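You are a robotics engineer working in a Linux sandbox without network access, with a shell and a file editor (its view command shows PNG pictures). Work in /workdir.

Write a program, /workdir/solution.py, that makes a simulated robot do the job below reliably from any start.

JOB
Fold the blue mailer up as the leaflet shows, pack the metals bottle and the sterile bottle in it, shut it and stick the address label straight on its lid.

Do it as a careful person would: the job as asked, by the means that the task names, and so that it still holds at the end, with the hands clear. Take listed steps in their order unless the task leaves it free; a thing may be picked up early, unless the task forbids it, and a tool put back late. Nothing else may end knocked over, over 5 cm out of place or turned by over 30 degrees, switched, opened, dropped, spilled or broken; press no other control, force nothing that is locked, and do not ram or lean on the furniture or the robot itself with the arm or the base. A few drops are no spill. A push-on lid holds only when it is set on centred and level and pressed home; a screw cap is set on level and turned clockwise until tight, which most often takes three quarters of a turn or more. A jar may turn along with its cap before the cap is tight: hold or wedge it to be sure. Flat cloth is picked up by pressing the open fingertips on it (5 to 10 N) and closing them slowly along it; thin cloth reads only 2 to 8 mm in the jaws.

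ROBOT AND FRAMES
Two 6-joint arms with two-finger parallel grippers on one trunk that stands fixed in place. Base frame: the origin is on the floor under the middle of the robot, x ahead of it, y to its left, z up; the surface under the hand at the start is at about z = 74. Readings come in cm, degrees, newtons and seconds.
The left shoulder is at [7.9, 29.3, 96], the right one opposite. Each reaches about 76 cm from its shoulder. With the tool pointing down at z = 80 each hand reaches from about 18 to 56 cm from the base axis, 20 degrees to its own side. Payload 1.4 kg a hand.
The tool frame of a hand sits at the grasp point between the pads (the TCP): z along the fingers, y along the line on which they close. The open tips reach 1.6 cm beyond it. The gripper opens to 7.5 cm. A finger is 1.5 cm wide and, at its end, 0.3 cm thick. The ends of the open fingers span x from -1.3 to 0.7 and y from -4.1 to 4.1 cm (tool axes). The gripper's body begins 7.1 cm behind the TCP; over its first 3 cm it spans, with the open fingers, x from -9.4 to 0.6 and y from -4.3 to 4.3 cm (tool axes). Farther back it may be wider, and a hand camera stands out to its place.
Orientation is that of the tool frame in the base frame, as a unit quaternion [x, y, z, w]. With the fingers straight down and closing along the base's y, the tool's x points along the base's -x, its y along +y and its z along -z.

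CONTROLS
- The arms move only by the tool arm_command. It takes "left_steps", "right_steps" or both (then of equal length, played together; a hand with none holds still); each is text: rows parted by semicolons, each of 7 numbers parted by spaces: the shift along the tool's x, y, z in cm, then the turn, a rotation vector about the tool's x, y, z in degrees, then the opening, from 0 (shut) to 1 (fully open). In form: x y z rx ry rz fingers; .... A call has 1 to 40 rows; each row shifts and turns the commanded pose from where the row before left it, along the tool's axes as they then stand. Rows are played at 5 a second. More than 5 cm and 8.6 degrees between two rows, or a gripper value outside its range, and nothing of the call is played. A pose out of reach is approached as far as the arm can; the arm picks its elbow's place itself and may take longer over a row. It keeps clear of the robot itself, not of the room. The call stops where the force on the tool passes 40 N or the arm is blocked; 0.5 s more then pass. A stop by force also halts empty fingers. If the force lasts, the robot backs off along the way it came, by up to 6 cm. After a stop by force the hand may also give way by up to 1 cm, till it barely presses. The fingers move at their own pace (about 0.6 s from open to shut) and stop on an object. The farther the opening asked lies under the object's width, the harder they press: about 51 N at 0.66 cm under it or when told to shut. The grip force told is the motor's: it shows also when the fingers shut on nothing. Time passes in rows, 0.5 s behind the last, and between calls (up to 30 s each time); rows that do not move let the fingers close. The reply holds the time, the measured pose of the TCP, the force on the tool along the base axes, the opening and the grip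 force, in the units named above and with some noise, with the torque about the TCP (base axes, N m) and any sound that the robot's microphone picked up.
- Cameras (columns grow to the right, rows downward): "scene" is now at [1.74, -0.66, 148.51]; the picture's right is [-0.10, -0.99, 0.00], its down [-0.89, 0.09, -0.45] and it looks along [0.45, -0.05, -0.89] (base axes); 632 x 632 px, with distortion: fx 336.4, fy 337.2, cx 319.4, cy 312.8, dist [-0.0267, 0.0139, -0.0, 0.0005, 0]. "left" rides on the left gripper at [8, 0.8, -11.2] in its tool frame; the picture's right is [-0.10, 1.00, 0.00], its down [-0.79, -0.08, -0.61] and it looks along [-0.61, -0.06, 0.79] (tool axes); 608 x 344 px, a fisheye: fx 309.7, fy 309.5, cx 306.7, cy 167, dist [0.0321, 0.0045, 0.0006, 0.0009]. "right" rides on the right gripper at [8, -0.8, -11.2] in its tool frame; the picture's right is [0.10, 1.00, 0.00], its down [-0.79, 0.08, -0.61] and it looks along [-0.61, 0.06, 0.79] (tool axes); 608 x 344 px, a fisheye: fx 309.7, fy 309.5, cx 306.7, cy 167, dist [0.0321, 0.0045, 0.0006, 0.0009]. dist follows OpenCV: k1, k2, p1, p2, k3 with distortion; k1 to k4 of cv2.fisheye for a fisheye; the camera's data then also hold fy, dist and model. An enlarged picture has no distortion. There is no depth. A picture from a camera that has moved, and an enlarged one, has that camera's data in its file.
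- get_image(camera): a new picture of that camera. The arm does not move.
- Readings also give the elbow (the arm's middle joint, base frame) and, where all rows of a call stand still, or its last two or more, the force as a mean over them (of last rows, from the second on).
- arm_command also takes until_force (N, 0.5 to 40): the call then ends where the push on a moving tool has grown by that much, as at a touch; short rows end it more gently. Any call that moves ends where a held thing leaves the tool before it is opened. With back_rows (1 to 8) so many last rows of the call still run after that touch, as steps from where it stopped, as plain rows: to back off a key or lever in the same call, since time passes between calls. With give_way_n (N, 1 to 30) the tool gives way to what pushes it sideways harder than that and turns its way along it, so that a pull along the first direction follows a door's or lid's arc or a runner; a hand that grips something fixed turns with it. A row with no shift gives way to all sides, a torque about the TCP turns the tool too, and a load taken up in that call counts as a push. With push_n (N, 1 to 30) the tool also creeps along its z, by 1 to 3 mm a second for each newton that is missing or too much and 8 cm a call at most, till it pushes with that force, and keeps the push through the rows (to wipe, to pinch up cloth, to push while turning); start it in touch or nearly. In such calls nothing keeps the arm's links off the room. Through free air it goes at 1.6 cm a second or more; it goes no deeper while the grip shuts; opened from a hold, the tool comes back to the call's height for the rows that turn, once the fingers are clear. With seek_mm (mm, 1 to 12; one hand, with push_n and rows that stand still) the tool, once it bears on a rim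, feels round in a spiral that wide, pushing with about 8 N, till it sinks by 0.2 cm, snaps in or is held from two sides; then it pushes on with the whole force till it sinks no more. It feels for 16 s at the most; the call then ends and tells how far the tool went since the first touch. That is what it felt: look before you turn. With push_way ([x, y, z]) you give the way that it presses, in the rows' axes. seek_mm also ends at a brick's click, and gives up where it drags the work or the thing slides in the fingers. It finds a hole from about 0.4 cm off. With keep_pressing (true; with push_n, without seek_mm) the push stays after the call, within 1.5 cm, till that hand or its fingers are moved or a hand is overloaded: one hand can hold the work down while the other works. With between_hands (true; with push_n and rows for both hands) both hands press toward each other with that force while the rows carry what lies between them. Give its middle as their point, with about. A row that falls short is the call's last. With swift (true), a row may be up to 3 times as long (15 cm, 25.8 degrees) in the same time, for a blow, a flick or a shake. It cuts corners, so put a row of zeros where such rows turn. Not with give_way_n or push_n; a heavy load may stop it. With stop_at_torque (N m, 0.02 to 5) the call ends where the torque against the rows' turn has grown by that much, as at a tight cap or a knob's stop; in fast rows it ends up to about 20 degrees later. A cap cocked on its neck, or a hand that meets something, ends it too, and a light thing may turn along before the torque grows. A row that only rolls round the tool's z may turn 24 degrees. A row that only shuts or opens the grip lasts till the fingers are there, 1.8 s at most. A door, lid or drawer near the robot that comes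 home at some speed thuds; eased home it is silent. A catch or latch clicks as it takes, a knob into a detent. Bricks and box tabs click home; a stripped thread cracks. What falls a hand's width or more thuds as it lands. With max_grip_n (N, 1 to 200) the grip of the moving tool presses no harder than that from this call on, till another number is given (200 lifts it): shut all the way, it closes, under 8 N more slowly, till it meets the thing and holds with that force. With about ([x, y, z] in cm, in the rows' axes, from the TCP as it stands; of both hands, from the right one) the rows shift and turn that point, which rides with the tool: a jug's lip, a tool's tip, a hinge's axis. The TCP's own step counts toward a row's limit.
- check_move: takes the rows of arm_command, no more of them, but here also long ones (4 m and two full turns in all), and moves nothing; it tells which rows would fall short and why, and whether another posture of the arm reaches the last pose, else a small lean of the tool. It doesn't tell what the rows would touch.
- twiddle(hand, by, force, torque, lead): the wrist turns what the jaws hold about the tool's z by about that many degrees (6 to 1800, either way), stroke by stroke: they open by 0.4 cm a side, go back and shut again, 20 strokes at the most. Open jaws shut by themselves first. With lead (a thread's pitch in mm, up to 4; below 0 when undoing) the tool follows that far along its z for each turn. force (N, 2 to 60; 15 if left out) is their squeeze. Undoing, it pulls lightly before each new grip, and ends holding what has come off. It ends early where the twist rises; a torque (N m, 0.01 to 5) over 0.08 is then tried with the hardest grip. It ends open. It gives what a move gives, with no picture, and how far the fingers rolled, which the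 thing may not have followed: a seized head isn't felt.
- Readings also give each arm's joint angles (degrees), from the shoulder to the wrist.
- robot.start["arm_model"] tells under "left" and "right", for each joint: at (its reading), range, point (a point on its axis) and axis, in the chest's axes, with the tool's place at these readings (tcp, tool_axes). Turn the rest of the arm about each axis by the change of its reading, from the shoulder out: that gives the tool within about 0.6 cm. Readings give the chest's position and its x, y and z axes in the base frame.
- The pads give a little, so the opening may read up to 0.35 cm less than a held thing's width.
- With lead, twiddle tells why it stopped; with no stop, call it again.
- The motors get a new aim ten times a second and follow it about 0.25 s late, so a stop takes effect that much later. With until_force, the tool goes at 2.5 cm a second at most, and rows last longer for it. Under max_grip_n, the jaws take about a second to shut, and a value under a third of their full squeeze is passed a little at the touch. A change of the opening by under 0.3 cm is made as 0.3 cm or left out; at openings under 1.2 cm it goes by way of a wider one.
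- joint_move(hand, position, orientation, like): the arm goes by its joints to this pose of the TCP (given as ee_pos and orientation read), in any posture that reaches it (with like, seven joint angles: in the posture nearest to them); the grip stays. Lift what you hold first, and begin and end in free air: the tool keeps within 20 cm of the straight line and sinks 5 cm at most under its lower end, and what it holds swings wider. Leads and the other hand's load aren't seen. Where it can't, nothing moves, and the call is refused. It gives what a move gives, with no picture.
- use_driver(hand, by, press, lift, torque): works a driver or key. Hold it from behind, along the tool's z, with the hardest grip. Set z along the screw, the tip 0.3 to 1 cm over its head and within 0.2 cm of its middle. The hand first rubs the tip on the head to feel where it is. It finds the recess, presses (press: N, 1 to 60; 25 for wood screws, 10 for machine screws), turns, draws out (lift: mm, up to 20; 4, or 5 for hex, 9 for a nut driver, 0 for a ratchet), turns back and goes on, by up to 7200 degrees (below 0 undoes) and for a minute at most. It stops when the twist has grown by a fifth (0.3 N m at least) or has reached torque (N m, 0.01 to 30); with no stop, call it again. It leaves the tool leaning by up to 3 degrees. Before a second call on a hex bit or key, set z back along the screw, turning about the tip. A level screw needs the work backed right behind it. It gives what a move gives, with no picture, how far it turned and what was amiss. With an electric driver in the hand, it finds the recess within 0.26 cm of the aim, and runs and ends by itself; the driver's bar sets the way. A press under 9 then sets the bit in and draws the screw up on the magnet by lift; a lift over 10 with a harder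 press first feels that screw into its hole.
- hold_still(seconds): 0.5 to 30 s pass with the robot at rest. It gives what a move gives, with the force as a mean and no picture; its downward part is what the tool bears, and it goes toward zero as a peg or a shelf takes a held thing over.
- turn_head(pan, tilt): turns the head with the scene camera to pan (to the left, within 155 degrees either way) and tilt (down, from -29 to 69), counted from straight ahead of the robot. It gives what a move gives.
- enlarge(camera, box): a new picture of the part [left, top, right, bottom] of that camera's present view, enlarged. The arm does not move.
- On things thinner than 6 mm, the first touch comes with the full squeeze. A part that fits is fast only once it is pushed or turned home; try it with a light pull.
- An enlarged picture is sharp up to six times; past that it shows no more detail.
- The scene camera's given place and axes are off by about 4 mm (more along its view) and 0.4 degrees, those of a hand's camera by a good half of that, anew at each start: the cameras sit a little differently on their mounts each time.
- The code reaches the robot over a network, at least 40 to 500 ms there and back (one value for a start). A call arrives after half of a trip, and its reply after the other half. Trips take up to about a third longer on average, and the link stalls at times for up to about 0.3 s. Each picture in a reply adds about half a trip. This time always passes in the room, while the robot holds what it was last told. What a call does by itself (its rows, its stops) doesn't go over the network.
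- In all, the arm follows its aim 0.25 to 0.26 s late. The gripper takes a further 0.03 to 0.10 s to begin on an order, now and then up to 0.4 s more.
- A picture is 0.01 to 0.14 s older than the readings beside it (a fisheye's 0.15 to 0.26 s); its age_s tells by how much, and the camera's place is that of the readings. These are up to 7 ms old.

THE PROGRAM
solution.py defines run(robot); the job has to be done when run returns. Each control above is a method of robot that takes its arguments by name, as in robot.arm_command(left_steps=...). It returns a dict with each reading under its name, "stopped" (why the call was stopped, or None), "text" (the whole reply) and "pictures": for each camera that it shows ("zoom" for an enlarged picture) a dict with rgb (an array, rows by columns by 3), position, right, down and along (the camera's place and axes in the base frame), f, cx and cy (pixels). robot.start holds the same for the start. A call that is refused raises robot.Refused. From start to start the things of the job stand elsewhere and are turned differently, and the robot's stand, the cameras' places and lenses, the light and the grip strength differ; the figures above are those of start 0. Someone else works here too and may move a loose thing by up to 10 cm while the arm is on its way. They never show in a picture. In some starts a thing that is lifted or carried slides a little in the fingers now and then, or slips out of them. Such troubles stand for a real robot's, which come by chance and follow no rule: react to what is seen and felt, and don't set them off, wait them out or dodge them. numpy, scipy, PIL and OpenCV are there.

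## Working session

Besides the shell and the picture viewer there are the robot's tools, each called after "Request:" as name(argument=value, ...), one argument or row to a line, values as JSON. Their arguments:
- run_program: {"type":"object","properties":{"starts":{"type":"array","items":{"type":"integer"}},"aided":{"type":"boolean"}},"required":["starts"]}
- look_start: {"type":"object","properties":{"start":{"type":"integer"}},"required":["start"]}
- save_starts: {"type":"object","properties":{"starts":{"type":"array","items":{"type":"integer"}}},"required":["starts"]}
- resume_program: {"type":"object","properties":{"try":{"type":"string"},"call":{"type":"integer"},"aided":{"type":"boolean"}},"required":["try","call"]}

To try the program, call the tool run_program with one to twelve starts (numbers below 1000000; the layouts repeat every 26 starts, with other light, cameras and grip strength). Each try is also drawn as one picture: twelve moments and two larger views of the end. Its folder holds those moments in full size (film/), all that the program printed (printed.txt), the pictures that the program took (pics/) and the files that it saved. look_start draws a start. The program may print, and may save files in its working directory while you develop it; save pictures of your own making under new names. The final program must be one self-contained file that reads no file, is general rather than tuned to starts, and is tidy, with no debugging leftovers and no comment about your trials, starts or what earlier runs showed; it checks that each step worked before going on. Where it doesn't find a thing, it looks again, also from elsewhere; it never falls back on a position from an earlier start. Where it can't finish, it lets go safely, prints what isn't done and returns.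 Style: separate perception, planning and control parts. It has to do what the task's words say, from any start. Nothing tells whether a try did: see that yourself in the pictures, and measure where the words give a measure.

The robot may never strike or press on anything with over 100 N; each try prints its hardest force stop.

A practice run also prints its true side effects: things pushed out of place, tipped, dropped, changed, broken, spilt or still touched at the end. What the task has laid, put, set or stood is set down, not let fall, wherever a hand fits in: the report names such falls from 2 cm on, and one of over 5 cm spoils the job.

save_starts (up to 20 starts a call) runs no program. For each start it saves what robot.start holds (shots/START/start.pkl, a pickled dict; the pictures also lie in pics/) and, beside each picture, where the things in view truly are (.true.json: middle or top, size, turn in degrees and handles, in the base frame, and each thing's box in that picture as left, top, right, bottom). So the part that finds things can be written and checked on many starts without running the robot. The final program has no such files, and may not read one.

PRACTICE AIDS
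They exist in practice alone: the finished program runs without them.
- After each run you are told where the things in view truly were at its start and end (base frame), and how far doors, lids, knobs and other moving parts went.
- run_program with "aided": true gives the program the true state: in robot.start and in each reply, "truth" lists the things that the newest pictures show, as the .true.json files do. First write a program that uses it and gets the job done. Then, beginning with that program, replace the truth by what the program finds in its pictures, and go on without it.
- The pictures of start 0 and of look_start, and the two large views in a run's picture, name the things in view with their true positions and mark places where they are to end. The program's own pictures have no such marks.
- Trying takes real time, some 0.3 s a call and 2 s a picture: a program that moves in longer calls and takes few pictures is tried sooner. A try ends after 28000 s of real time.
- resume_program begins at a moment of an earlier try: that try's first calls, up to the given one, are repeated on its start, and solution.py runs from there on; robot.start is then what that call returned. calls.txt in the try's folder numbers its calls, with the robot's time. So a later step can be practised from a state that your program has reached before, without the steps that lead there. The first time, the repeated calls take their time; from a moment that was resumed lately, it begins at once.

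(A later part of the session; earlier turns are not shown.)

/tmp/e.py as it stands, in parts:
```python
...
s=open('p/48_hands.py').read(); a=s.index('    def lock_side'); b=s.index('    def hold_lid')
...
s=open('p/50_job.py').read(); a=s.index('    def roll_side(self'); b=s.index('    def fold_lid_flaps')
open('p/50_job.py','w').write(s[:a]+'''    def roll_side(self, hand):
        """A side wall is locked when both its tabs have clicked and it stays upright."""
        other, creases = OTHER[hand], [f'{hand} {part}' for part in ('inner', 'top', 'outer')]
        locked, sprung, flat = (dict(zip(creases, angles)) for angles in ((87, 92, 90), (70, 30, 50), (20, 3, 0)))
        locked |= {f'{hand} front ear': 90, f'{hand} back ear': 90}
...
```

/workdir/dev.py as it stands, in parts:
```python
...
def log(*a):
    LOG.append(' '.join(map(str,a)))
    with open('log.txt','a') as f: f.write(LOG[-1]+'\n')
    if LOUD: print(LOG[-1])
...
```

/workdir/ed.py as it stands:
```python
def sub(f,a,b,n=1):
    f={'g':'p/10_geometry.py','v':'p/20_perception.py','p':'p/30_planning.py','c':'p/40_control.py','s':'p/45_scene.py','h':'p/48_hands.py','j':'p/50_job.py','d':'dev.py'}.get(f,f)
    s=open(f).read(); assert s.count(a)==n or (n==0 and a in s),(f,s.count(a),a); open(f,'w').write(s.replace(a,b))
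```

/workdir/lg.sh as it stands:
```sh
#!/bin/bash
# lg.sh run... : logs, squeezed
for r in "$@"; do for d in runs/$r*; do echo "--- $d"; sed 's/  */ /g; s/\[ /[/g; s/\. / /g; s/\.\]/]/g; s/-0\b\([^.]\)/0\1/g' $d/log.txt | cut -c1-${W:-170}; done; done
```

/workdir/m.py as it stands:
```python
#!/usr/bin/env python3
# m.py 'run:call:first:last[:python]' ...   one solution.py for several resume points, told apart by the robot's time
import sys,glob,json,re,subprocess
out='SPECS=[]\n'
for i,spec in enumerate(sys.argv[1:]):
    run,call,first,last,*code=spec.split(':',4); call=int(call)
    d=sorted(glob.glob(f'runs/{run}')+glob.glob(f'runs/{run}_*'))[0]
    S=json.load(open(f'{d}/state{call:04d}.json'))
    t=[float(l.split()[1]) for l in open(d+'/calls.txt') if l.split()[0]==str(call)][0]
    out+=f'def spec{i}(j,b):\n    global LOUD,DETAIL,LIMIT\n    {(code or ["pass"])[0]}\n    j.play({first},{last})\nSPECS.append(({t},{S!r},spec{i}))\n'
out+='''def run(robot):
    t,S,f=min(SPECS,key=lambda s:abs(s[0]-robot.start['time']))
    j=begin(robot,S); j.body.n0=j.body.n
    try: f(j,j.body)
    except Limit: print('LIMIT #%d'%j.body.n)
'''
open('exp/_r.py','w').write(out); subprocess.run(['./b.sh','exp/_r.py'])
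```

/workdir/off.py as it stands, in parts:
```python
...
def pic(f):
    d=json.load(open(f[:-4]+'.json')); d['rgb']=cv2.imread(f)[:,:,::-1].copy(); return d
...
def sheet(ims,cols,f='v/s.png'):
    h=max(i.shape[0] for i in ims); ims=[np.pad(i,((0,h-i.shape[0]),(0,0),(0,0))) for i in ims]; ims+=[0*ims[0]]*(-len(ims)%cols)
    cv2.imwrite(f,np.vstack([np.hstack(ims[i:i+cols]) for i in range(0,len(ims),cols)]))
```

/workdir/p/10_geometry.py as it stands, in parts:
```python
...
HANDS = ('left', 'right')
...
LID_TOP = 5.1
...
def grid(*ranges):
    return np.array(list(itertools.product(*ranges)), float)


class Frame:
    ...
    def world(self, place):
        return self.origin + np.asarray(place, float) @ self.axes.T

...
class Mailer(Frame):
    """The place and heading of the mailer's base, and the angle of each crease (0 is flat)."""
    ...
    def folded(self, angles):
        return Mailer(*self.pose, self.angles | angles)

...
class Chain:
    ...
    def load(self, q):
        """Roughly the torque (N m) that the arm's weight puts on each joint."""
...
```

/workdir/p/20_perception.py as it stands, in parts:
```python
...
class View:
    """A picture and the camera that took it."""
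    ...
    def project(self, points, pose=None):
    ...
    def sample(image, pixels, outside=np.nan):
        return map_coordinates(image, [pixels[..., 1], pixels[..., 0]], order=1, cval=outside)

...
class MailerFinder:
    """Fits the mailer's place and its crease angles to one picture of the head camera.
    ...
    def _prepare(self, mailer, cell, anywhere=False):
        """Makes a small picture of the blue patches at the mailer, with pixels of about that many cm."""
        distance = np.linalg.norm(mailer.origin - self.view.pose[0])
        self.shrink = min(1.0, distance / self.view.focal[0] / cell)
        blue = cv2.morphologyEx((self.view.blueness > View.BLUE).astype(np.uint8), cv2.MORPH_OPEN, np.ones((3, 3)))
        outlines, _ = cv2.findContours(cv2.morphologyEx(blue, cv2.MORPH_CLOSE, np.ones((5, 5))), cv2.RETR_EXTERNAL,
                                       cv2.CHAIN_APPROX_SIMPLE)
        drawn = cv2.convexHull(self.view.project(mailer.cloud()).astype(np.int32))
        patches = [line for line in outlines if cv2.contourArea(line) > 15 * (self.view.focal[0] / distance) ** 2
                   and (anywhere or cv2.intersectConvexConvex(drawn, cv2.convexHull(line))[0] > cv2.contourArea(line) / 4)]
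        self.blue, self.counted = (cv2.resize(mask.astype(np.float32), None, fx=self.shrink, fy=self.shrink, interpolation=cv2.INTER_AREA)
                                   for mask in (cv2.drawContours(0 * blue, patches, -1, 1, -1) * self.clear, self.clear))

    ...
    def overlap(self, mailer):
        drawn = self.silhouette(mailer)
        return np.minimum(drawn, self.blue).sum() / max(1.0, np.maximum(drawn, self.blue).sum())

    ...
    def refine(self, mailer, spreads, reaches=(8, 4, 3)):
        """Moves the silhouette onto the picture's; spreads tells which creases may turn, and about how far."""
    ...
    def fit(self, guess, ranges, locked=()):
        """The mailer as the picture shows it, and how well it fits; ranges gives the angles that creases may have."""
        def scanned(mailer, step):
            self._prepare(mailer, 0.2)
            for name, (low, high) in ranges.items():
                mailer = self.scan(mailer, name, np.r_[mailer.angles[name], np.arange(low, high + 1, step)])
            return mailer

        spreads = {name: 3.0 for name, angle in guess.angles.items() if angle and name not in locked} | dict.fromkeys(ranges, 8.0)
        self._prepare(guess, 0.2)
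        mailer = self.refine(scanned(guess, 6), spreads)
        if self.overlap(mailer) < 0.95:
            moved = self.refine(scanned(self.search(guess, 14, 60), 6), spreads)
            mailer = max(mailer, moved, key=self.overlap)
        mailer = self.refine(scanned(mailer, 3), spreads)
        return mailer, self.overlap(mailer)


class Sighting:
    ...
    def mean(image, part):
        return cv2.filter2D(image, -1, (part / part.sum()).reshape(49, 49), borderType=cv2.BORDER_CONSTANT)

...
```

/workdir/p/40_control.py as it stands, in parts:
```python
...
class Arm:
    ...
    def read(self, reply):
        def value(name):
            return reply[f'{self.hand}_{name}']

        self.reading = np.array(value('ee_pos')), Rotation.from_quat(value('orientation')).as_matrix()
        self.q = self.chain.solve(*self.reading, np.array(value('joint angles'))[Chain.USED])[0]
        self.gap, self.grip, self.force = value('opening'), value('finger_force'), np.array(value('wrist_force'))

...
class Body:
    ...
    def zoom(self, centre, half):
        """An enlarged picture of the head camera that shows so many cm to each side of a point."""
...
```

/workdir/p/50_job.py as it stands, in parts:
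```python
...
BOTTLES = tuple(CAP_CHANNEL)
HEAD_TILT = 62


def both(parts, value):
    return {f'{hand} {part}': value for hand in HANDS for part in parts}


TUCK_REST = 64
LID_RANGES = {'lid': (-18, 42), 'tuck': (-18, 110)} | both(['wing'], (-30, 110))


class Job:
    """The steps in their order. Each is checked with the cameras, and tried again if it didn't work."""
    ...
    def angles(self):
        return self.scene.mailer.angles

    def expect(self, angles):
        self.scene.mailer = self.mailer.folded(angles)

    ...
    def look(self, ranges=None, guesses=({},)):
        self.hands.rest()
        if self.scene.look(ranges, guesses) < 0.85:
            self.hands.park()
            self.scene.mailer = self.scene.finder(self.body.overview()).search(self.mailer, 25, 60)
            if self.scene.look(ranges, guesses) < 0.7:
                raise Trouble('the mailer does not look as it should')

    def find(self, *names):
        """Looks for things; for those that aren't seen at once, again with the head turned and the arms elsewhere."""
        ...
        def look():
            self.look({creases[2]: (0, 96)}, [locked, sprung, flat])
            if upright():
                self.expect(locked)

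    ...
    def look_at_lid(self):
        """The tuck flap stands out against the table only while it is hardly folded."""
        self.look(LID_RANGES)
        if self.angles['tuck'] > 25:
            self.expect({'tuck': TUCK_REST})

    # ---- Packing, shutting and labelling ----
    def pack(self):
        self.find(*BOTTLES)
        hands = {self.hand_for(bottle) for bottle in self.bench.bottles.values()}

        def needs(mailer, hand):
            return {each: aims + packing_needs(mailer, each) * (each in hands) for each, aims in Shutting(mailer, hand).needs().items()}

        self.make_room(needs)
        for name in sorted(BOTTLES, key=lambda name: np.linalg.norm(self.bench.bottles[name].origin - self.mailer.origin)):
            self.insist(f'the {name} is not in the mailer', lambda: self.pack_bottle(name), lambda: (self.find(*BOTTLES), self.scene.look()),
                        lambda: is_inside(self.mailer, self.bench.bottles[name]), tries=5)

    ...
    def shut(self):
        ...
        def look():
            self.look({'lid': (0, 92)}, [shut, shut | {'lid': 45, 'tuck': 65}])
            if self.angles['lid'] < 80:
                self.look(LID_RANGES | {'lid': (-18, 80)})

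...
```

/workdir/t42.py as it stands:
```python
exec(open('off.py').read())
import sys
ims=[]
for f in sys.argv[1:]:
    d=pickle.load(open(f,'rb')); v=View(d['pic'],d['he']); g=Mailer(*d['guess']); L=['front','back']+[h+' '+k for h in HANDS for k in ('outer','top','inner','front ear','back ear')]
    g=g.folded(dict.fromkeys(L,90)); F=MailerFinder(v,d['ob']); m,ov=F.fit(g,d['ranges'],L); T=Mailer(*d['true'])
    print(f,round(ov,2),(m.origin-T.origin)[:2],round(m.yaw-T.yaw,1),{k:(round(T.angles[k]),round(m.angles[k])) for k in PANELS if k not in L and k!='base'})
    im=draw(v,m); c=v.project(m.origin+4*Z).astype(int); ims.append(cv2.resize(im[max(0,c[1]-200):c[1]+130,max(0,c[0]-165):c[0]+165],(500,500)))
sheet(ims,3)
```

View /workdir/v/s.png

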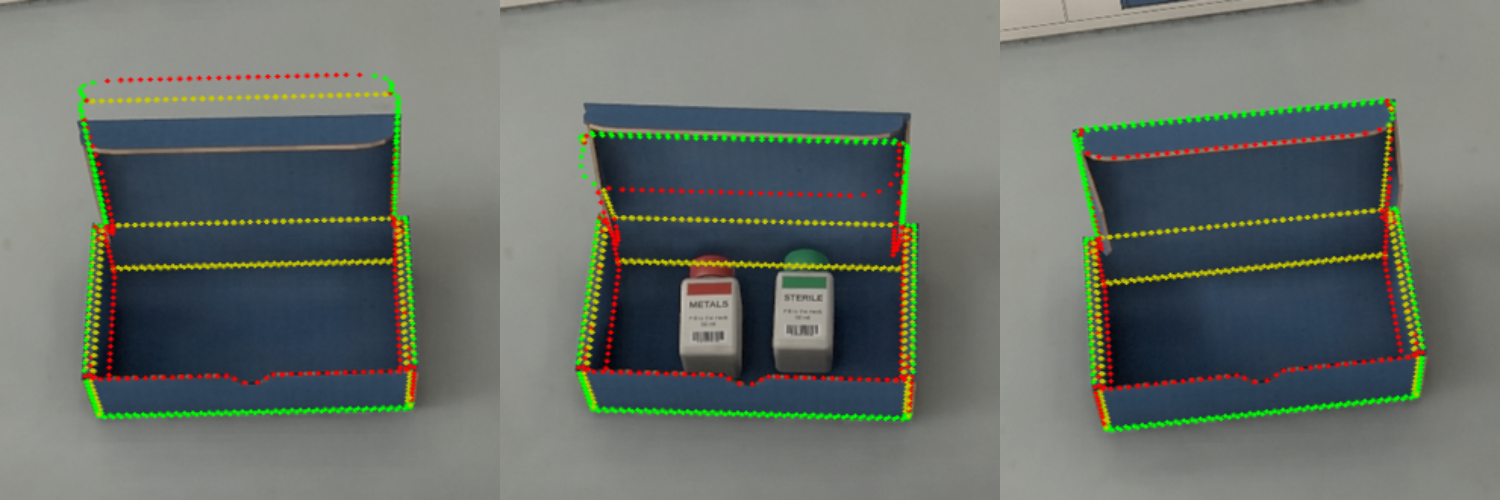

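```bash
cd /workdir && python3 - <<'EOF'
exec(open('ed.py').read())
sub('v',"cv2.MORPH_CLOSE, np.ones((5, 5))","cv2.MORPH_CLOSE, np.ones((9, 9))")
EOF
cat >> t42.py <<'EOF'
d=pickle.load(open(sys.argv[1],'rb')); print(d['guess'],d['ranges']); v=View(d['pic'],d['he']); F=MailerFinder(v,d['ob']); F._prepare(Mailer(*d['guess']),.2); cv2.imwrite('v/m.png',np.hstack([F.blue,F.counted])*255)
EOF
python3 t42.py runs/106_start4/look0759.pkl runs/106_start4/look0801.pkl runs/105_start4/look0810.pkl runs/105_start4/look0755.pkl runs/105_start4/look0782.pkl runs/104_start4/look0782.pkl
```

```text
runs/106_start4/look0759.pkl 0.85 [0.1 0.2] -0.3 {'lid': (1, -7), 'tuck': (57, 33), 'left wing': (104, 108), 'right wing': (93, 96)}
runs/106_start4/look0801.pkl 0.88 [0.  0.2] 0.1 {'lid': (-1, 9), 'tuck': (56, 69), 'left wing': (103, 108), 'right wing': (93, 98)}
runs/105_start4/look0810.pkl 0.95 [0.  0.1] -0.0 {'lid': (1, 2), 'tuck': (59, 60), 'left wing': (104, 99), 'right wing': (92, 99)}
runs/105_start4/look0755.pkl 0.96 [0.  0.1] -0.6 {'lid': (0, 0), 'tuck': (60, 60), 'left wing': (104, 108), 'right wing': (22, 23)}
runs/105_start4/look0782.pkl 0.96 [0.  0.1] 0.2 {'lid': (1, 2), 'tuck': (60, 80), 'left wing': (104, 102), 'right wing': (24, 26)}
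runs/104_start4/look0782.pkl 0.96 [0.  0.1] -0.5 {'lid': (0, 0), 'tuck': (64, 80), 'left wing': (18, 16), 'right wing': (103, 113)}
(np.float64(41.81496563783548), np.float64(6.719442011846162), np.float64(-88.35011600514923), {'base': 0.0, 'front': np.float64(88.20667674569151), 'back': np.float64(87.71118730700641), 'lid': np.float64(2.5636245500449495), 'tuck': 64, 'left front ear': np.float64(90.41155498808699), 'left back ear': np.float64(89.56223311704167), 'left outer': np.float64(89.16396165484825), 'left top': np.float64(99.66225138350053), 'left inner': np.float64(87.0), 'left wing': 103, 'right front ear': np.float64(90.01785616694045), 'right back ear': np.float64(90.0), 'right outer': np.float64(88.69907289453172), 'right top': np.float64(91.93410874250584), 'right inner': np.float64(87.0), 'right wing': 103}) {'lid': (-18, 42), 'tuck': (-18, 110), 'left wing': (-30, 110), 'right wing': (-30, 110)}[ WARN:0@5.233] global loadsave.cpp:1063 imwrite_ Unsupported depth image for selected encoder is fallbacked to CV_8U.
```

```bash
cd /workdir && cat > t43.py <<'EOF'
exec(open('off.py').read())
import sys
d=pickle.load(open(sys.argv[1],'rb')); v=View(d['pic'],d['he']); g=Mailer(*d['guess']); L=['front','back']+[h+' '+k for h in HANDS for k in ('outer','top','inner','front ear','back ear')]
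g=g.folded(dict.fromkeys(L,90)); F=MailerFinder(v,d['ob'])
for n in ('scan','refine','search'):
    def w(n):
        f=getattr(MailerFinder,n)
        def h(s,*a,**k):
            m=f(s,*a,**k); print(n,a[1] if n=='scan' else '',m.pose,[round(m.angles[k]) for k in ('lid','tuck','left wing','right wing')],round(s.overlap(m),3)); return m
        setattr(MailerFinder,n,h)
    w(n)
F.fit(g,d['ranges'],L); print(d['true'][:3])
EOF
python3 t43.py runs/106_start4/look0759.pkl; python3 t43.py runs/106_start4/look0801.pkl
```

```text
scan lid [ 41.8   6.7 -88.4] [-6, 64, 103, 103] 0.785
scan tuck [ 41.8   6.7 -88.4] [-6, 42, 103, 103] 0.794
scan left wing [ 41.8   6.7 -88.4] [-6, 42, 108, 103] 0.795
scan right wing [ 41.8   6.7 -88.4] [-6, 42, 108, 72] 0.806
refine  [ 43.5   7.3 -88.5] [2, 42, 108, 70] 0.834
search  [ 43.9   5.6 -88.4] [3, 64, 103, 103] 0.892
scan lid [ 43.9   5.6 -88.4] [3, 64, 103, 103] 0.96
scan tuck [ 43.9   5.6 -88.4] [3, 64, 103, 103] 0.96
scan left wing [ 43.9   5.6 -88.4] [3, 64, 108, 103] 0.963
scan right wing [ 43.9   5.6 -88.4] [3, 64, 108, 96] 0.963
refine  [ 43.6   5.6 -88.5] [1, 58, 108, 96] 0.963
scan lid [ 43.6   5.6 -88.5] [3, 58, 108, 96] 0.964
scan tuck [ 43.6   5.6 -88.5] [3, 33, 108, 96] 0.969
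scan left wing [ 43.6   5.6 -88.5] [3, 33, 108, 96] 0.969
scan right wing [ 43.6   5.6 -88.5] [3, 33, 108, 96] 0.969
refine  [ 43.6   5.6 -88.3] [-7, 33, 108, 96] 0.848
(np.float64(43.5), np.float64(5.4), -88.0)
refine  [ 44.2   5.9 -91.8] [10, 66, 108, 98] 0.873
search  [  45.7    5.6 -100.3] [19, 66, 108, 98] 0.772
refine  [ 44.2   5.8 -92.4] [9, 67, 108, 98] 0.883
refine  [ 44.2   5.9 -91.9] [9, 69, 108, 98] 0.881
(np.float64(44.2), np.float64(5.7), -92.0)
```

```bash
cd /workdir && cat > e1.py <<'EOF'
exec(open('ed.py').read())
sub('v','''        mailer = self.refine(scanned(mailer, 3), spreads)
        return mailer, self.overlap(mailer)''','''        mailer = scanned(mailer, 3)
        refined = self.refine(mailer, spreads)
        if self.overlap(refined) > self.overlap(mailer) - 0.02:
            mailer = refined
        return mailer, self.overlap(mailer)''')
sub('j','''        """The tuck flap stands out against the table only while it is hardly folded."""
        self.look(LID_RANGES)
        if self.angles['tuck'] > 25:
            self.expect({'tuck': TUCK_REST})
''','''        """The picture tells only whether the tuck flap is folded, and not how far."""
        self.look({'lid': (-18, 78)} | both(['wing'], (-30, 110)), [{'tuck': TUCK_REST}, {'tuck': 5}])
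        if self.angles['tuck'] > 30:
            self.expect({'tuck': TUCK_REST})
''')
sub('j',"TUCK_REST = 64\nLID_RANGES = {'lid': (-18, 42), 'tuck': (-18, 110)} | both(['wing'], (-30, 110))\n\n\n","")
sub('j',"HEAD_TILT = 62\n","HEAD_TILT = 62\nTUCK_REST = 60\n")
sub('j',"self.look(LID_RANGES | {'lid': (-18, 80)})","self.look_at_lid()")
sub('j',"lambda: (self.find(*BOTTLES), self.scene.look()),","lambda: (self.find(*BOTTLES), self.scene.look({'lid': (-18, 30)})),")
EOF
python3 e1.py; sed -n 8,18p p/50_job.py;  ./m.py "106_start4:801:8:9:DETAIL=('take_label','lay_label','rub_label','shut'); j.on=('wing','lid','tuck'); j.expect({'lid':0})" "086_start7:344:4:9:DETAIL=('lock_side','raise_side'); j.on=('outer','top','inner')"
```

```text
HEAD_TILT = 62
TUCK_REST = 60


def both(parts, value):
    return {f'{hand} {part}': value for hand in HANDS for part in parts}


class Job:
    """The steps in their order. Each is checked with the cameras, and tried again if it didn't work."""

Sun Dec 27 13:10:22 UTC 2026
```

Request:
resume_program(
  try="106_start4",
  call=801,
  aided=true,
)

```text
start 4: the program ran to its end; ended at 1922 s after 116 calls; force stops 0; side effects: none; picture: runs/107_start4/film.png
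truly, at the start (base frame, cm): blue mailer middle [49.1, -1.5, 74.1], turned -63.0 degrees; metals bottle middle [40.4, 31.6, 75.7], turned -50.0 degrees; blue mailer inside top [49.5, -1.3, 74.2], turned -63.0 degrees; sterile bottle middle [60.6, 31.9, 75.7], turned -68.0 degrees; address label middle [36.5, -35.7, 81.5], turned -75.0 degrees; blue mailer left front ear middle [37.0, 5.4, 74.1], turned to -0.0 degrees (shut 90.0, open 0.0); blue mailer left inner wall middle [41.1, 14.1, 74.1], turned to 0.0 degrees (shut 90.0, open 0.0); blue mailer left wall top middle [42.3, 11.7, 74.1], turned to -0.0 degrees (shut 90.0, open 0.0); blue mailer left outer wall middle [43.6, 9.3, 74.1], turned to 0.0 degrees (shut 90.0, open 0.0); blue mailer left back ear middle [50.6, 12.4, 74.1], turned to 0.0 degrees (shut 90.0, open 0.0); blue mailer front wall middle [42.2, -5.0, 74.1], turned to 0.0 degrees (shut 90.0, open 0.0); blue mailer right front ear middle [47.6, -15.3, 74.1], turned to -0.0 degrees (shut 90.0, open 0.0); blue mailer back wall middle [56.1, 2.1, 74.1], turned to 0.0 degrees (shut 90.0, open 0.0); blue mailer left lid wing middle [58.2, 15.1, 74.1], turned to 0.0 degrees (shut 90.0, open 0.0); label feeder middle [40.6, -34.6, 77.7], turned -75.0 degrees; blue mailer right outer wall middle [54.6, -12.2, 74.1], turned to -0.0 degrees (shut 90.0, open 0.0)
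truly, at the end (base frame, cm): blue mailer middle [41.2, 5.7, 74.1], turned -100.0 degrees; metals bottle middle [42.9, 8.0, 75.9], turned -92.0 degrees; blue mailer inside top [41.6, 5.7, 74.2], turned -100.0 degrees; sterile bottle middle [41.9, 2.6, 75.9], turned -99.0 degrees; address label middle [36.5, -35.7, 81.5], turned -75.0 degrees; label feeder middle [40.6, -34.6, 77.7], turned -75.0 degrees; blue mailer right wall top middle [39.6, -3.5, 79.1], turned to 95.1 degrees (shut 90.0, open 0.0); blue mailer right front ear middle [36.7, -3.0, 76.5], turned to 89.5 degrees (shut 90.0, open 0.0); blue mailer right outer wall middle [39.6, -3.7, 76.6], turned to 89.5 degrees (shut 90.0, open 0.0); blue mailer left wall top middle [42.8, 15.0, 79.1], turned to 87.0 degrees (shut 90.0, open 0.0); blue mailer right inner wall middle [39.7, -3.2, 76.6], turned to 84.0 degrees (shut 90.0, open 0.0); blue mailer right lid wing middle [39.7, -2.8, 77.1], turned to 92.9 degrees (shut 90.0, open 0.0); blue mailer left outer wall middle [42.9, 15.2, 76.6], turned to 89.5 degrees (shut 90.0, open 0.0); blue mailer left inner wall middle [42.8, 14.7, 76.7], turned to 92.1 degrees (shut 90.0, open 0.0); blue mailer left lid wing middle [42.6, 14.0, 77.1], turned to 103.2 degrees (shut 90.0, open 0.0); blue mailer front wall middle [36.0, 6.7, 76.6], turned to 89.3 degrees (shut 90.0, open 0.0)
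truly, parts that move: blue mailer left front ear turns from 90 (shut) to 0 (open) degrees: -0 at the start, -0 to -0 on the way, -0 at the end; blue mailer left inner wall turns from 90 (shut) to 0 (open) degrees: 0 at the start, 0 to 92.1 on the way, 92.1 at the end; blue mailer left wall top turns from 90 (shut) to 0 (open) degrees: -0 at the start, -0 to 87.4 on the way, 87 at the end; blue mailer left outer wall turns from 90 (shut) to 0 (open) degrees: 0 at the start, 0 to 89.5 on the way, 89.5 at the end; blue mailer left back ear turns from 90 (shut) to 0 (open) degrees: 0 at the start, 0 to 0 on the way, 0 at the end; blue mailer front wall turns from 90 (shut) to 0 (open) degrees: 0 at the start, 0 to 89.6 on the way, 89.3 at the end; blue mailer right front ear turns from 90 (shut) to 0 (open) degrees: -0 at the start, -0 to 89.5 on the way, 89.5 at the end; blue mailer back wall turns from 90 (shut) to 0 (open) degrees: 0 at the start, 0 to 91.5 on the way, 90.8 at the end
GAVE UP 8 shutting the lid #917 the lid does not stay shut
```

```bash
cd /workdir; W=200 ./lg.sh 107 | tail -100
```

```text
 817 L[4 -2.7 9.9]4.6/1 F[3 4 0] R[1.8 6.2 3.2]5.0/0 F[-1 1 12] | [0.2 -0.1] 1 LW=103 lid=50 RW=93 tuck=85
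 818 L[4 -2.9 8.9]4.0/0 F[2 1 0] R[1.8 6.2 3.2]5.0/0 F[-3 1 12] | [0.2 -0.1] 1 LW=103 lid=57 RW=93 tuck=101
 819 L[4 -2.7 8.3]3.8/2 F[1 -1 1] R[1.8 6.2 3.2]5.0/0 F[-2 1 12] | [0.2 -0.2] 1 LW=103 lid=61 RW=93 tuck=115
 820 L[4.2 -2.9 7.9]3.8/1 F[-2 -3 2] R[1.8 6.2 3.2]5.0/0 F[-2 2 12] | [0.2 -0.2] 1 LW=103 lid=61 RW=93 tuck=115
 821 L[4.3 -3 7.6]3.8/1 F[-2 -3 4] R[1.8 6.2 3.2]5.0/0 F[-2 2 13] | [0.2 -0.2] 1 LW=103 lid=63 RW=93 tuck=115
 822 L[4.3 -3.1 7.1]3.8/1 F[-2 -3 4] R[1.8 6.2 3.2]5.0/0 F[-2 2 13] | [0.2 -0.2] 1 LW=103 lid=67 RW=93 tuck=115
 823 L[4.3 -3.6 7.1]3.5/2 F[0 0 0] R[1.8 6.2 3.2]5.0/0 F[-2 1 12] | [0.1 -0.3] 0 LW=103 lid=69 RW=93 tuck=108
 824 L[4.2 -4.2 7 ]5.2/1 F[-2 -3 1] R[1.8 6.2 3.2]5.0/0 F[-2 3 12] | [0.1 -0.3] 0 LW=103 lid=68 RW=93 tuck=102
 825 L[4.3 -4.2 7 ]5.5/1 F[-1 -2 2] R[1.8 6.2 3.2]5.0/0 F[-1 1 12] | [0.1 -0.4] 0 LW=103 lid=69 RW=93 tuck=102
 826 L[4.2 -5.1 5.8]5.5/1 F[-1 -2 1] R[1.8 6.2 3.2]5.0/0 F[-2 1 13] | [-0.1 -0.9] -1 LW=103 lid=83 RW=93 tuck=96
 827 L[4.2 -5.2 5 ]5.5/0 F[-2 -4 4] R[1.8 6.2 3.2]5.0/0 F[-1 1 12] | [-0.2 -1 ] -1 LW=103 lid=91 RW=93 tuck=89
 828 L[4.4 -5 5.2]5.5/1 F[0 0 12] R[1.8 6.2 3.2]5.0/0 F[-2 2 13] | [-0.2 -1 ] -1 LW=103 lid=91 RW=93 tuck=89
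 829 L[4.1 -5.2 10.8]5.5/0 F[0 0 -2] R[1.8 6.2 3.2]5.0/0 F[-3 2 12] | [-0.2 -1 ] -1 LW=103 lid=91 RW=93 tuck=88
 830 L[4.1 -5.3 10.8]5.5/0 F[-1 0 -3] R[9.6 9 6.2]5.1/0 F[0 -6 2] | [-0.2 -1 ] -1 LW=103 lid=91 RW=93 tuck=88
 shut#805-830 left
 831 R[9.6 9 6.2]5.1/0 F[0 -7 2] | [-0.2 -1 ] -1 LW=103 lid=91 RW=93 tuck=88
 832 | [-0.2 -1 ] -1 LW=103 lid=91? RW=93 tuck=88
 look#833 (43.3 6.4 -93)d[0 0.1]0 ov0.96 lid=91?(65) LFE=0(90) LBE=0(90) LW=103(92) RBE=0(90)
 look#834 (43.4 6.4 -94)d[0.1 0.1]-1 ov0.95 lid=91?(71) tuck=88(57) LFE=0(90) LBE=0(90) LW=103(71) RBE=0(90) RW=93
 835 R[10.3 9.2 5.9]5.1/0 F[0 -1 -1] | [0.1 0 ] 1 LW=103 lid=91 RW=93 tuck=88
 837 R[2.2 6.1 3.5]5.1/0 F[-2 5 -3] | [0.1 -0.2] 0 LW=103 lid=91 RW=93 tuck=88
 838 R[2.1 6.1 3 ]4.9/0 F[-2 2 17] | [0.1 -0.2] 0 LW=103 lid=91 RW=93 tuck=88
 839 R[1.9 6.2 3.2]5.0/0 F[-2 1 14] | [0.1 -0.2] 0 LW=103 lid=91 RW=93 tuck=88
 840 R[2 6.2 3.2]5.0/0 F[-3 0 12] | [0.1 -0.2] 0 LW=103 lid=91 RW=93 tuck=88
 841 R[2 6.1 3.2]5.0/0 F[-2 1 13] | [0.1 -0.2] 0 LW=103 lid=91 RW=93 tuck=88
 842 L[4.3 -2.6 11.6]5.2/0 F[0 -1 1] R[2 6.1 3.2]5.0/0 F[-2 0 12] | [0.1 -0.2] 0 LW=103 lid=91 RW=93 tuck=88
 843 L[4.3 -2.4 11.6]5.2/0 F[-2 -5 -1] R[2 6.1 3.2]5.0/0 F[-2 1 12] | [0.1 -0.2] 0 LW=103 lid=91 RW=93 tuck=88
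 844 L[3.9 -2.6 10.1]4.9/0 F[1 5 0] R[2 6.1 3.2]5.0/0 F[-2 1 12] | [0.1 -0.2] 0 LW=103 lid=91 RW=93 tuck=88
 845 L[4.1 -2.5 9.4]4.5/0 F[1 4 0] R[2 6.1 3.2]5.0/0 F[-3 1 12] | [0.1 -0.2] 0 LW=103 lid=91 RW=93 tuck=88
 846 L[4.3 -2.2 9.3]4.2/0 F[2 4 -1] R[2 6.1 3.2]5.0/0 F[-2 1 12] | [0.1 -0.2] 0 LW=103 lid=91 RW=93 tuck=88
 847 L[4.4 -2.4 9.2]4.2/0 F[1 3 -2] R[2 6.1 3.2]5.0/0 F[-2 1 11] | [0.1 -0.2] 0 LW=103 lid=91 RW=93 tuck=88
 848 L[4.3 -2.7 8.7]3.9/0 F[2 4 -1] R[2 6.1 3.2]5.0/0 F[-3 1 12] | [0.1 -0.2] 0 LW=103 lid=91 RW=93 tuck=88
 849 L[4.3 -2.5 8.5]3.6/0 F[2 3 -1] R[2 6.1 3.2]5.0/0 F[-2 1 12] | [0.1 -0.2] 0 LW=103 lid=91 RW=93 tuck=88
 850 L[4.3 -2.7 8.4]3.6/0 F[2 3 -2] R[2 6.1 3.2]5.0/0 F[-2 1 12] | [0.1 -0.2] 0 LW=103 lid=91 RW=93 tuck=88
 851 L[4.3 -3 7.9]3.6/0 F[0 1 2] R[2 6.1 3.2]5.0/0 F[-2 1 12] | [0.1 -0.2] 0 LW=103 lid=91 RW=93 tuck=88
 852 L[4.3 -3.1 7.4]3.6/0 F[0 1 1] R[2 6.1 3.2]5.0/0 F[-2 1 11] | [0.1 -0.2] 0 LW=103 lid=91 RW=93 tuck=88
 853 L[4.3 -3.1 7 ]3.6/0 F[0 1 2] R[2 6.1 3.2]5.0/0 F[-2 1 13] | [0.1 -0.2] 0 LW=103 lid=91 RW=93 tuck=88
 854 L[3.9 -3.9 6.5]3.5/0 F[-1 0 -3] R[2 6.1 3.2]5.0/0 F[-3 1 12] | [0.1 -0.4] -1 LW=103 lid=91 RW=93 tuck=88
 855 L[4 -4.9 6.5]5.2/0 F[-2 -3 1] R[2 6.1 3.2]5.0/0 F[-3 1 12] | [0.3 -0.9] -2 LW=103 lid=91 RW=93 tuck=88
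 856 L[3.8 -5.5 6 ]5.5/0 F[-2 -3 1] R[2 6.1 3.2]5.0/0 F[-1 1 13] | [0.3 -0.9] -2 LW=103 lid=91 RW=93 tuck=88
 857 L[3.7 -5.9 5.3]5.5/0 F[-2 -4 1] R[2 6.1 3.2]5.0/0 F[-2 2 12] | [0.3 -0.9] -2 LW=103 lid=91 RW=93 tuck=88
 858 L[4.1 -5.5 5 ]5.5/0 F[-2 -4 4] R[2 6.1 3.2]5.0/0 F[-3 2 12] | [0.4 -0.7] -2 LW=103 lid=91 RW=93 tuck=88
 859 L[4.2 -5.3 5.2]5.4/0 F[0 -1 12] R[2 6.2 3.2]5.0/0 F[-3 2 12] | [0.4 -0.7] -2 LW=103 lid=92 RW=93 tuck=88
 860 L[4.2 -5.2 10.9]5.5/0 F[0 0 -2] R[2 6.1 3.2]5.0/0 F[-2 0 12] | [0.4 -0.7] -2 LW=103 lid=92 RW=93 tuck=88
 861 L[4.1 -5.3 10.9]5.5/0 F[-1 0 -2] R[9.8 9.1 6.3]5.1/0 F[-1 -2 -3] | [0.4 -0.7] -2 LW=103 lid=92 RW=93 tuck=88
 shut#834-861 left
 862 R[9.8 9.2 6.4]5.1/0 F[-1 -1 -2] | [0.4 -0.7] -2 LW=103 lid=92 RW=93 tuck=88
 863 | [0.4 -0.7] -2 LW=103 lid=92 RW=93 tuck=88?
 look#864 (42.6 6.2 -96)d[0 0.1]+0 ov0.96 lid=92(67) LFE=0(90) LBE=0(90) LW=103(92) RBE=0(90)
 look#865 (42.7 6.2 -96)d[0.1 0.1]+0 ov0.96 lid=92(71) LFE=0(90) LBE=0(90) LW=103(73) RBE=0(90) RW=93
 866 R[10.2 9.1 6.1]5.1/0 F[1 -1 -1] | [0.1 -0.1] 0 LW=103 lid=92 RW=93 tuck=88
 868 R[2 6.1 3.4]5.1/0 F[-1 5 -2] | [0.1 -0.2] 0 LW=103 lid=92 RW=93 tuck=88
 869 R[1.8 6.2 3.1]4.9/0 F[-3 2 18] | [0.1 -0.3] 0 LW=103 lid=92 RW=93 tuck=88
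 870 R[1.8 6.1 3.2]5.0/0 F[0 1 15] | [0.1 -0.3] 0 LW=103 lid=92 RW=93 tuck=88
 871 R[1.7 6.2 3.2]5.0/0 F[-1 1 14] | [0.1 -0.3] 0 LW=103 lid=92 RW=93 tuck=88
 872 R[1.7 6.2 3.2]5.0/0 F[0 1 14] | [0.1 -0.3] 0 LW=103 lid=92 RW=93 tuck=88
 873 L[4.2 -2.7 11.7]5.2/0 F[0 1 2] R[1.7 6.2 3.2]5.0/0 F[-1 2 13] | [0.1 -0.3] 0 LW=103 lid=92 RW=93 tuck=88
 874 L[4.2 -2.6 11.7]5.2/0 F[-1 -4 0] R[1.7 6.2 3.2]5.0/0 F[-1 1 14] | [0.1 -0.3] 0 LW=103 lid=92 RW=93 tuck=88
 875 L[4.2 -2.4 11.5]5.2/0 F[0 -1 1] R[1.7 6.2 3.2]5.0/0 F[-1 2 14] | [0.1 -0.3] 0 LW=103 lid=92 RW=93 tuck=88
 876 L[4 -2.3 10.2]4.9/0 F[2 4 0] R[1.7 6.3 3.2]5.0/0 F[-1 1 13] | [0.1 -0.3] 0 LW=103 lid=92 RW=93 tuck=88
 877 L[4.2 -2.3 9.7]4.3/0 F[2 3 -1] R[1.7 6.3 3.2]5.0/0 F[0 1 14] | [0.1 -0.3] 0 LW=103 lid=92 RW=93 tuck=88
 878 L[4.4 -2.3 9.4]4.3/0 F[2 3 0] R[1.7 6.3 3.2]5.0/0 F[-1 1 14] | [0.1 -0.3] 0 LW=103 lid=92 RW=93 tuck=88
 879 L[4.3 -2.5 9 ]4.0/0 F[2 4 0] R[1.7 6.3 3.2]5.0/0 F[0 1 14] | [0.1 -0.3] 0 LW=103 lid=92 RW=93 tuck=88
 880 L[4.6 -2.2 9.2]3.7/0 F[2 3 -1] R[1.7 6.3 3.2]5.0/0 F[0 1 14] | [0.1 -0.3] 0 LW=103 lid=92 RW=93 tuck=88
 881 L[4.3 -2.5 8.8]3.7/0 F[1 2 0] R[1.7 6.3 3.2]5.0/0 F[-1 1 14] | [0.1 -0.3] 0 LW=103 lid=92 RW=93 tuck=88
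 882 L[4.3 -2.5 8.8]3.7/0 F[1 1 -1] R[1.7 6.3 3.2]5.0/0 F[-1 1 14] | [0.1 -0.3] 0 LW=103 lid=92 RW=93 tuck=88
 883 L[4.4 -2.6 8.8]3.7/0 F[0 0 0] R[1.7 6.3 3.2]5.0/0 F[0 0 14] | [0.1 -0.3] 0 LW=103 lid=92 RW=93 tuck=88
 884 L[4.3 -2.9 8.6]3.7/0 F[-1 -1 0] R[1.7 6.3 3.2]5.0/0 F[0 1 14] | [0.1 -0.3] 0 LW=103 lid=92 RW=93 tuck=88
 885 L[4.5 -2.9 8.6]3.7/0 F[0 0 2] R[1.7 6.3 3.2]5.0/0 F[0 1 14] | [0.1 -0.3] 0 LW=103 lid=92 RW=93 tuck=88
 886 L[4.3 -3 8.4]3.7/0 F[0 1 2] R[1.7 6.3 3.2]5.0/0 F[-1 2 14] | [0.1 -0.3] 0 LW=103 lid=92 RW=93 tuck=88
 887 L[4.2 -3 7 ]3.7/0 F[0 1 1] R[1.7 6.3 3.2]5.0/0 F[1 1 13] | [0.1 -0.3] 0 LW=103 lid=92 RW=93 tuck=88
 888 L[3.9 -3.8 6.4]3.6/0 F[-2 -2 1] R[1.7 6.3 3.1]5.0/0 F[0 1 15] | [0.2 -0.5] -1 LW=103 lid=92 RW=93 tuck=88
 889 L[4 -4.8 6.5]5.1/0 F[0 -4 2] R[1.7 6.3 3.1]5.0/0 F[0 1 14] | [0.4 -1.6] -4 LW=103 lid=91 RW=93 tuck=88
 890 L[3.9 -5.5 6 ]5.4/0 F[-2 -2 0] R[1.7 6.3 3.1]5.0/0 F[0 1 14] | [0.4 -1.6] -4 LW=103 lid=91 RW=93 tuck=88
 891 L[3.7 -5.8 5.1]5.4/0 F[-1 -3 1] R[1.7 6.3 3.1]5.0/0 F[-1 1 14] | [0.4 -1.6] -4 LW=103 lid=91 RW=93 tuck=88
 892 L[4 -5.5 5 ]5.4/0 F[-2 -4 5] R[1.7 6.3 3.1]5.0/0 F[-1 -1 14] | [0.6 -1.5] -4 LW=103 lid=92 RW=93 tuck=88
 893 L[4.2 -5.3 5.3]5.4/0 F[-1 -2 14] R[1.7 6.3 3.1]5.0/0 F[-1 1 14] | [0.6 -1.5] -4 LW=103 lid=92 RW=93 tuck=88
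 894 L[4.2 -5.1 11 ]5.4/0 F[1 0 -2] R[1.7 6.3 3.2]5.0/0 F[-1 1 14] | [0.7 -1.4] -4 LW=103 lid=92 RW=93 tuck=88
 895 L[4.1 -5.2 11 ]5.4/0 F[0 0 -2] R[9.4 9.1 6.3]5.1/0 F[-1 -1 -3] | [0.7 -1.4] -4 LW=103 lid=92 RW=93 tuck=88
 shut#865-895 left
 896 R[9.5 9.2 6.4]5.1/0 F[-1 0 -3] | [0.7 -1.4] -4 LW=103 lid=92 RW=93 tuck=88
 897 | [0.7 -1.4] -4 LW=103 lid=92 RW=93 tuck=88?
 look#898 (41.3 5.9 -100)d[0.1 0.2]+0 ov0.96 lid=92(69) LFE=0(90) LBE=0(90) LW=103(92) RBE=0(90)
 look#899 (41.3 5.9 -100)d[0.1 0.2]+0 ov0.95 lid=92(70) LFE=0(90) LBE=0(90) LW=103(73) RBE=0(90) RW=93
 !set_aside#899-899: the sterile bottle is out of reach
 900 | [0.2 -0.1] 0 LW=103 lid=92 RW=93 tuck=88
 901 | [0.2 -0.1] 0 LW=103? lid=92? RW=93? tuck=88?
 find#903 sterile NOT FOUND
 904 | [0.2 -0.1] 0 LW=103 lid=92 RW=93? tuck=88
 905 | [0.2 -0.1] 0 LW=103 lid=92 RW=93? tuck=88
 find#907 sterile NOT FOUND
 908 | [0.2 -0.1] 0 LW=103? lid=92? RW=93? tuck=88?
 909 | [0.2 -0.1] 0 LW=103? lid=92? RW=93? tuck=88?
 find#911 sterile NOT FOUND
 !make_room#899-913: the sterile bottle is not to be seen
 914 | [0.2 -0.1] 0 LW=103 lid=92 RW=93? tuck=88
 915 | [0.2 -0.1] 0 LW=103 lid=92? RW=93 tuck=88?
 look#916 (41.3 5.9 -100)d[0.1 0.2]+0 ov0.95 lid=92?(71) LFE=0(90) LBE=0(90) LW=103(92) RBE=0(90)
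 look#917 (41.3 5.9 -100)d[0.1 0.2]+0 ov0.95 lid=92?(70) LFE=0(90) LBE=0(90) LW=103(73) RBE=0(90) RW=93
GAVE UP the lid does not stay shut
```

```bash
cd /workdir && cat > t44.py <<'EOF'
exec(open('off.py').read())
import sys
ims=[]
for f in sys.argv[1:]:
    d=pickle.load(open(f,'rb')); v=View(d['pic'],d['he']); T=Mailer(*d['true']); c=v.project(T.origin+4*Z).astype(int)
    im=(255*(v.rgb[:,:,::-1]/255.)**.7).astype(np.uint8); ims.append(cv2.resize(im[max(0,c[1]-130):c[1]+110,max(0,c[0]-165):c[0]+165],None,fx=2,fy=2))
sheet(ims,2)
EOF
python3 t44.py runs/107_start4/look0833.pkl runs/107_start4/look0898.pkl; ls runs/074*/pics | tail -5; ls runs/07[1-9]*/pics/*zoom.png | wc -l
```

```text
589_scene.png
590_zoom.json
590_zoom.png
644_zoom.json
644_zoom.png
18
```

View /workdir/v/s.png

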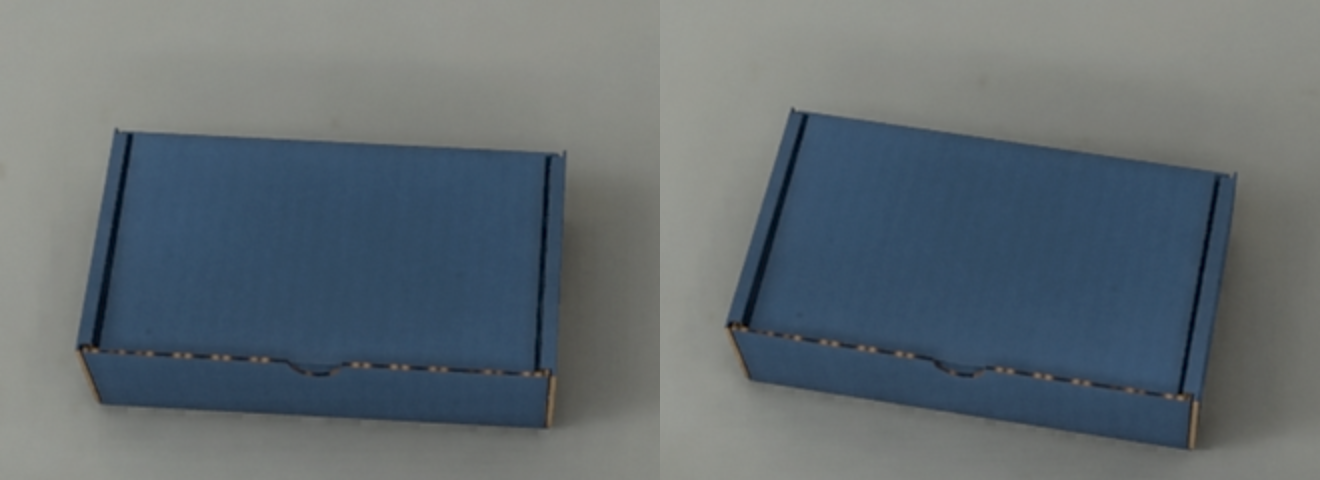

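```bash
cd /workdir && sed -n '/^def outline_marks/,/^CAP_CHANNEL/p;/^def spot_labels/,$p' p/20_perception.py; cat > t45.py <<'EOF'
exec(open('off.py').read())
import sys
def cues(view,mailer):
    face=view.project(mailer.world(grid(np.arange(-8,8.1,.5),np.arange(-4.4,4.5,.2),[LID_TOP])))
    shade=np.log(view.sample(view.brightness,face,0)+8); blue=view.sample(view.blueness,face,0)
    odd=(np.abs(shade-np.median(shade))>.22)|(blue<View.BLUE)
    edge=view.project(mailer.world(grid(np.arange(-8,8.1,.25),np.arange(-5.8,-4.79,.1),[LID_TOP-.1])))
    b=view.sample(view.blueness,edge,0).reshape(65,-1); s=np.log(view.sample(view.brightness,edge,0)+8).reshape(65,-1)
    return 'odd %.3f'%odd.mean(), 'sd %.2f'%np.percentile(np.abs(shade-np.median(shade)),98),'dip',np.percentile(np.median(blue)-b.min(1),[10,25,50,75]).round(2).tolist(),np.percentile(np.ptp(s,axis=1),[10,25,50,75]).round(2).tolist(),'ref',np.percentile(np.median(blue)-blue.reshape(33,-1)[:,:6].min(1),[50,75]).round(2).tolist()
for f in ['runs/107_start4/look0833.pkl','runs/107_start4/look0898.pkl','runs/106_start4/look0801.pkl','runs/106_start4/look0759.pkl']:
    d=pickle.load(open(f,'rb')); v=View(d['pic'],d['he']); print(f,*cues(v,Mailer(*d['true'])))
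L=['front','back','lid','tuck']+[h+' '+k for h in HANDS for k in ('outer','top','inner','front ear','back ear','wing')]
for f in sorted(glob.glob('runs/07[4-9]*/pics/*zoom.png')):
    v=View(pic(f)); F=MailerFinder(v,np.zeros((0,3))); m,ov=F.fit(Mailer(41,1.2,-91,dict.fromkeys(L,90)),{},L); print(f,m.pose,round(ov,2),*(cues(v,m) if ov>.8 else ()))
EOF
python3 t45.py
```

```text
def outline_marks(image, weight, half_width, ends, height, margins):
    """Marks for a level rectangle that is higher in an image than what lies round it."""
    marks = []
    for margin, sign in itertools.product(margins, (1, -1)):
        us = np.linspace(0.4 - half_width, half_width - 0.4, int(3 * half_width))
        vs = np.linspace(ends[0] + 0.4, ends[1] - 0.4, int(1.5 * (ends[1] - ends[0])))
        inset = sign * margin
        points = np.vstack([grid((inset - half_width, half_width - inset), vs, [height]),
                            grid(us, (ends[0] + inset, ends[1] - inset), [height])])
        marks.append((image, sign * weight / len(margins), points))
    return marks


def fit_marks(view, marks, guess, reach, turn):
    """The frame near a guess in which marks fit a picture best, and how well they do.

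    Each mark is an image, a weight and places in the frame; it scores the image's mean over these places.
    """
    def worth(poses):
        turns, origins = np.exp(1j * np.radians(poses[:, 2:])), poses[:, :2] @ [[1], [1j]]
        total = 0
        for image, weight, places in marks:
            flat = origins + turns * (places[:, :2] @ [1, 1j])
            points = np.dstack([flat.real, flat.imag, np.broadcast_to(TABLE + places[:, 2], flat.shape)])
            total += weight * View.sample(image, view.project(points), 0).mean(1)
        return total

    shifts, turns = np.arange(-reach, reach + 0.01, 0.5), np.arange(-turn, turn + 0.01, 10)
    poses = guess.pose + grid(shifts, shifts, turns)
    for size in (0.5, 0.2, 0.08):
        poses = poses[worth(poses).argmax()] + grid(*[np.linspace(-size, size, 7)] * 3) * (1, 1, 20)
    worths = worth(poses)
    return Frame(*poses[worths.argmax()]), worths.max()


def tint(picture, channel):
    """How much one colour channel stands out over the other two, from 0 to 1."""
    colour = np.log(picture + 8)
    return np.clip((colour[..., channel] - np.delete(colour, channel, -1).max(-1) - 0.08) / 0.15, 0, 1)


CAP_CHANNEL = {'metals bottle': 0, 'sterile bottle': 1}
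def spot_labels(view, edge):
    """Roughly where the label may be, likeliest first: white patches that jut out over the edge of a dark block."""
    picture, points = view.from_above((edge, -65), (60, 130), 0.5, TABLE + FEEDER_TOP)
    red, _, blue = (np.log(picture + 8) - table_colour(view)).transpose(2, 0, 1).astype(np.float32)
    light = np.clip(red, -0.3, 0.2)
    dark = np.clip(-red, 0, 0.5) * (blue - red < 0.4) * (picture.min(2) > 0)
    around = grid(*[np.arange(-12, 12.1, 0.5)] * 2)

    def mean(image, part):
        return cv2.filter2D(image, -1, (part / part.sum()).reshape(49, 49), borderType=cv2.BORDER_CONSTANT)

    def worth(yaw):
        u, v = (around @ rot(Z, yaw)[:2, :2]).T
        beside = (abs(u) > 3.4) & (abs(u) < 5.5) & (v > -0.5) & (v < 4)
        feeder = [mean(dark, part) for part in (beside & (u > 0), beside & (u < 0), (abs(u) < 5.5) & (v > 4.6) & (v < 9.5))]
        return np.min(feeder, axis=0) + mean(light, (abs(u) < 2.6) & (abs(v) < 3.8))

    yaws = np.arange(0, 360, 10)
    worths = np.array([worth(yaw) for yaw in yaws])
    while worths.max() > 0.25:
        turn, *cell = np.unravel_index(worths.argmax(), worths.shape)
        yield Frame(*points[tuple(cell)][:2], yaws[turn])
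        worths[:, np.linalg.norm(points - points[tuple(cell)], axis=2) < 8] = 0


def fit_label(view, guess, height, slope=0.0, reach=2.0, turn=20):
    """The frame of the label near a guess; None if the picture doesn't show it there.

    The label may slope down along its v; then its upper end is taken as hidden by the hand that holds it.
    """
    light = np.log(view.smooth[..., 0] + 8)
    marks = [(image, weight, places[places[:, 1] > (-1.5 if slope else -5)] @ rot(X, slope) + height * Z)
             for image, weight, places in outline_marks(light, 1, 2.8, (-4, 4), 0, (0.06, 0.15, 0.4))]
    frame, _ = fit_marks(view, marks, guess, reach, turn)
    inside, outside = (View.sample(light, view.project(frame.world(places)), 0) for _, _, places in marks[2:4])
    return frame if np.mean(inside - outside > 0.1) > 0.8 else None
runs/107_start4/look0833.pkl odd 0.000 sd 0.12 dip [0.09, 0.13, 0.22, 0.37] [0.12, 0.2, 0.31, 0.38] ref [0.02, 0.02]
runs/107_start4/look0898.pkl odd 0.000 sd 0.09 dip [0.1, 0.14, 0.23, 0.38] [0.16, 0.23, 0.32, 0.4] ref [0.01, 0.02]
runs/106_start4/look0801.pkl odd 0.654 sd 1.55 dip [0.08, 0.21, 0.32, 0.37] [0.43, 0.48, 0.73, 0.9] ref [0.04, 0.36]
runs/106_start4/look0759.pkl odd 0.196 sd 0.77 dip [0.06, 0.11, 0.24, 0.33] [0.28, 0.32, 0.42, 0.66] ref [-0.01, 0.0]
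runs/074_start20/pics/590_zoom.png [ 40.8   1.6 -91.2] 0.66
runs/074_start20/pics/644_zoom.png [ 40.1   1.5 -89.4] 0.97 odd 0.000 sd 0.07 dip [0.09, 0.14, 0.26, 0.36] [0.14, 0.2, 0.31, 0.44] ref [0.02, 0.02]
runs/075_start20/pics/652_zoom.png [ 41.    1.2 -91. ] 0.0
runs/075_start20/pics/653_zoom.png [ 41.    1.2 -91. ] 0.0
runs/075_start20/pics/654_zoom.png [ 41.    1.2 -91. ] 0.0
runs/077_start20/pics/667_zoom.png [ 41.    1.2 -91. ] 0.0
runs/077_start20/pics/676_zoom.png [ 41.    1.2 -91. ] 0.0
runs/079_start20/pics/651_zoom.png [ 41.    1.2 -91. ] 0.0
runs/079_start20/pics/672_zoom.png [ 48.9  12.2 -89.9] 0.33
runs/079_start20/pics/681_zoom.png [  46.1   10.5 -124.3] 0.51
runs/079_start20/pics/698_zoom.png [ 41.    1.2 -91. ] 0.0
```

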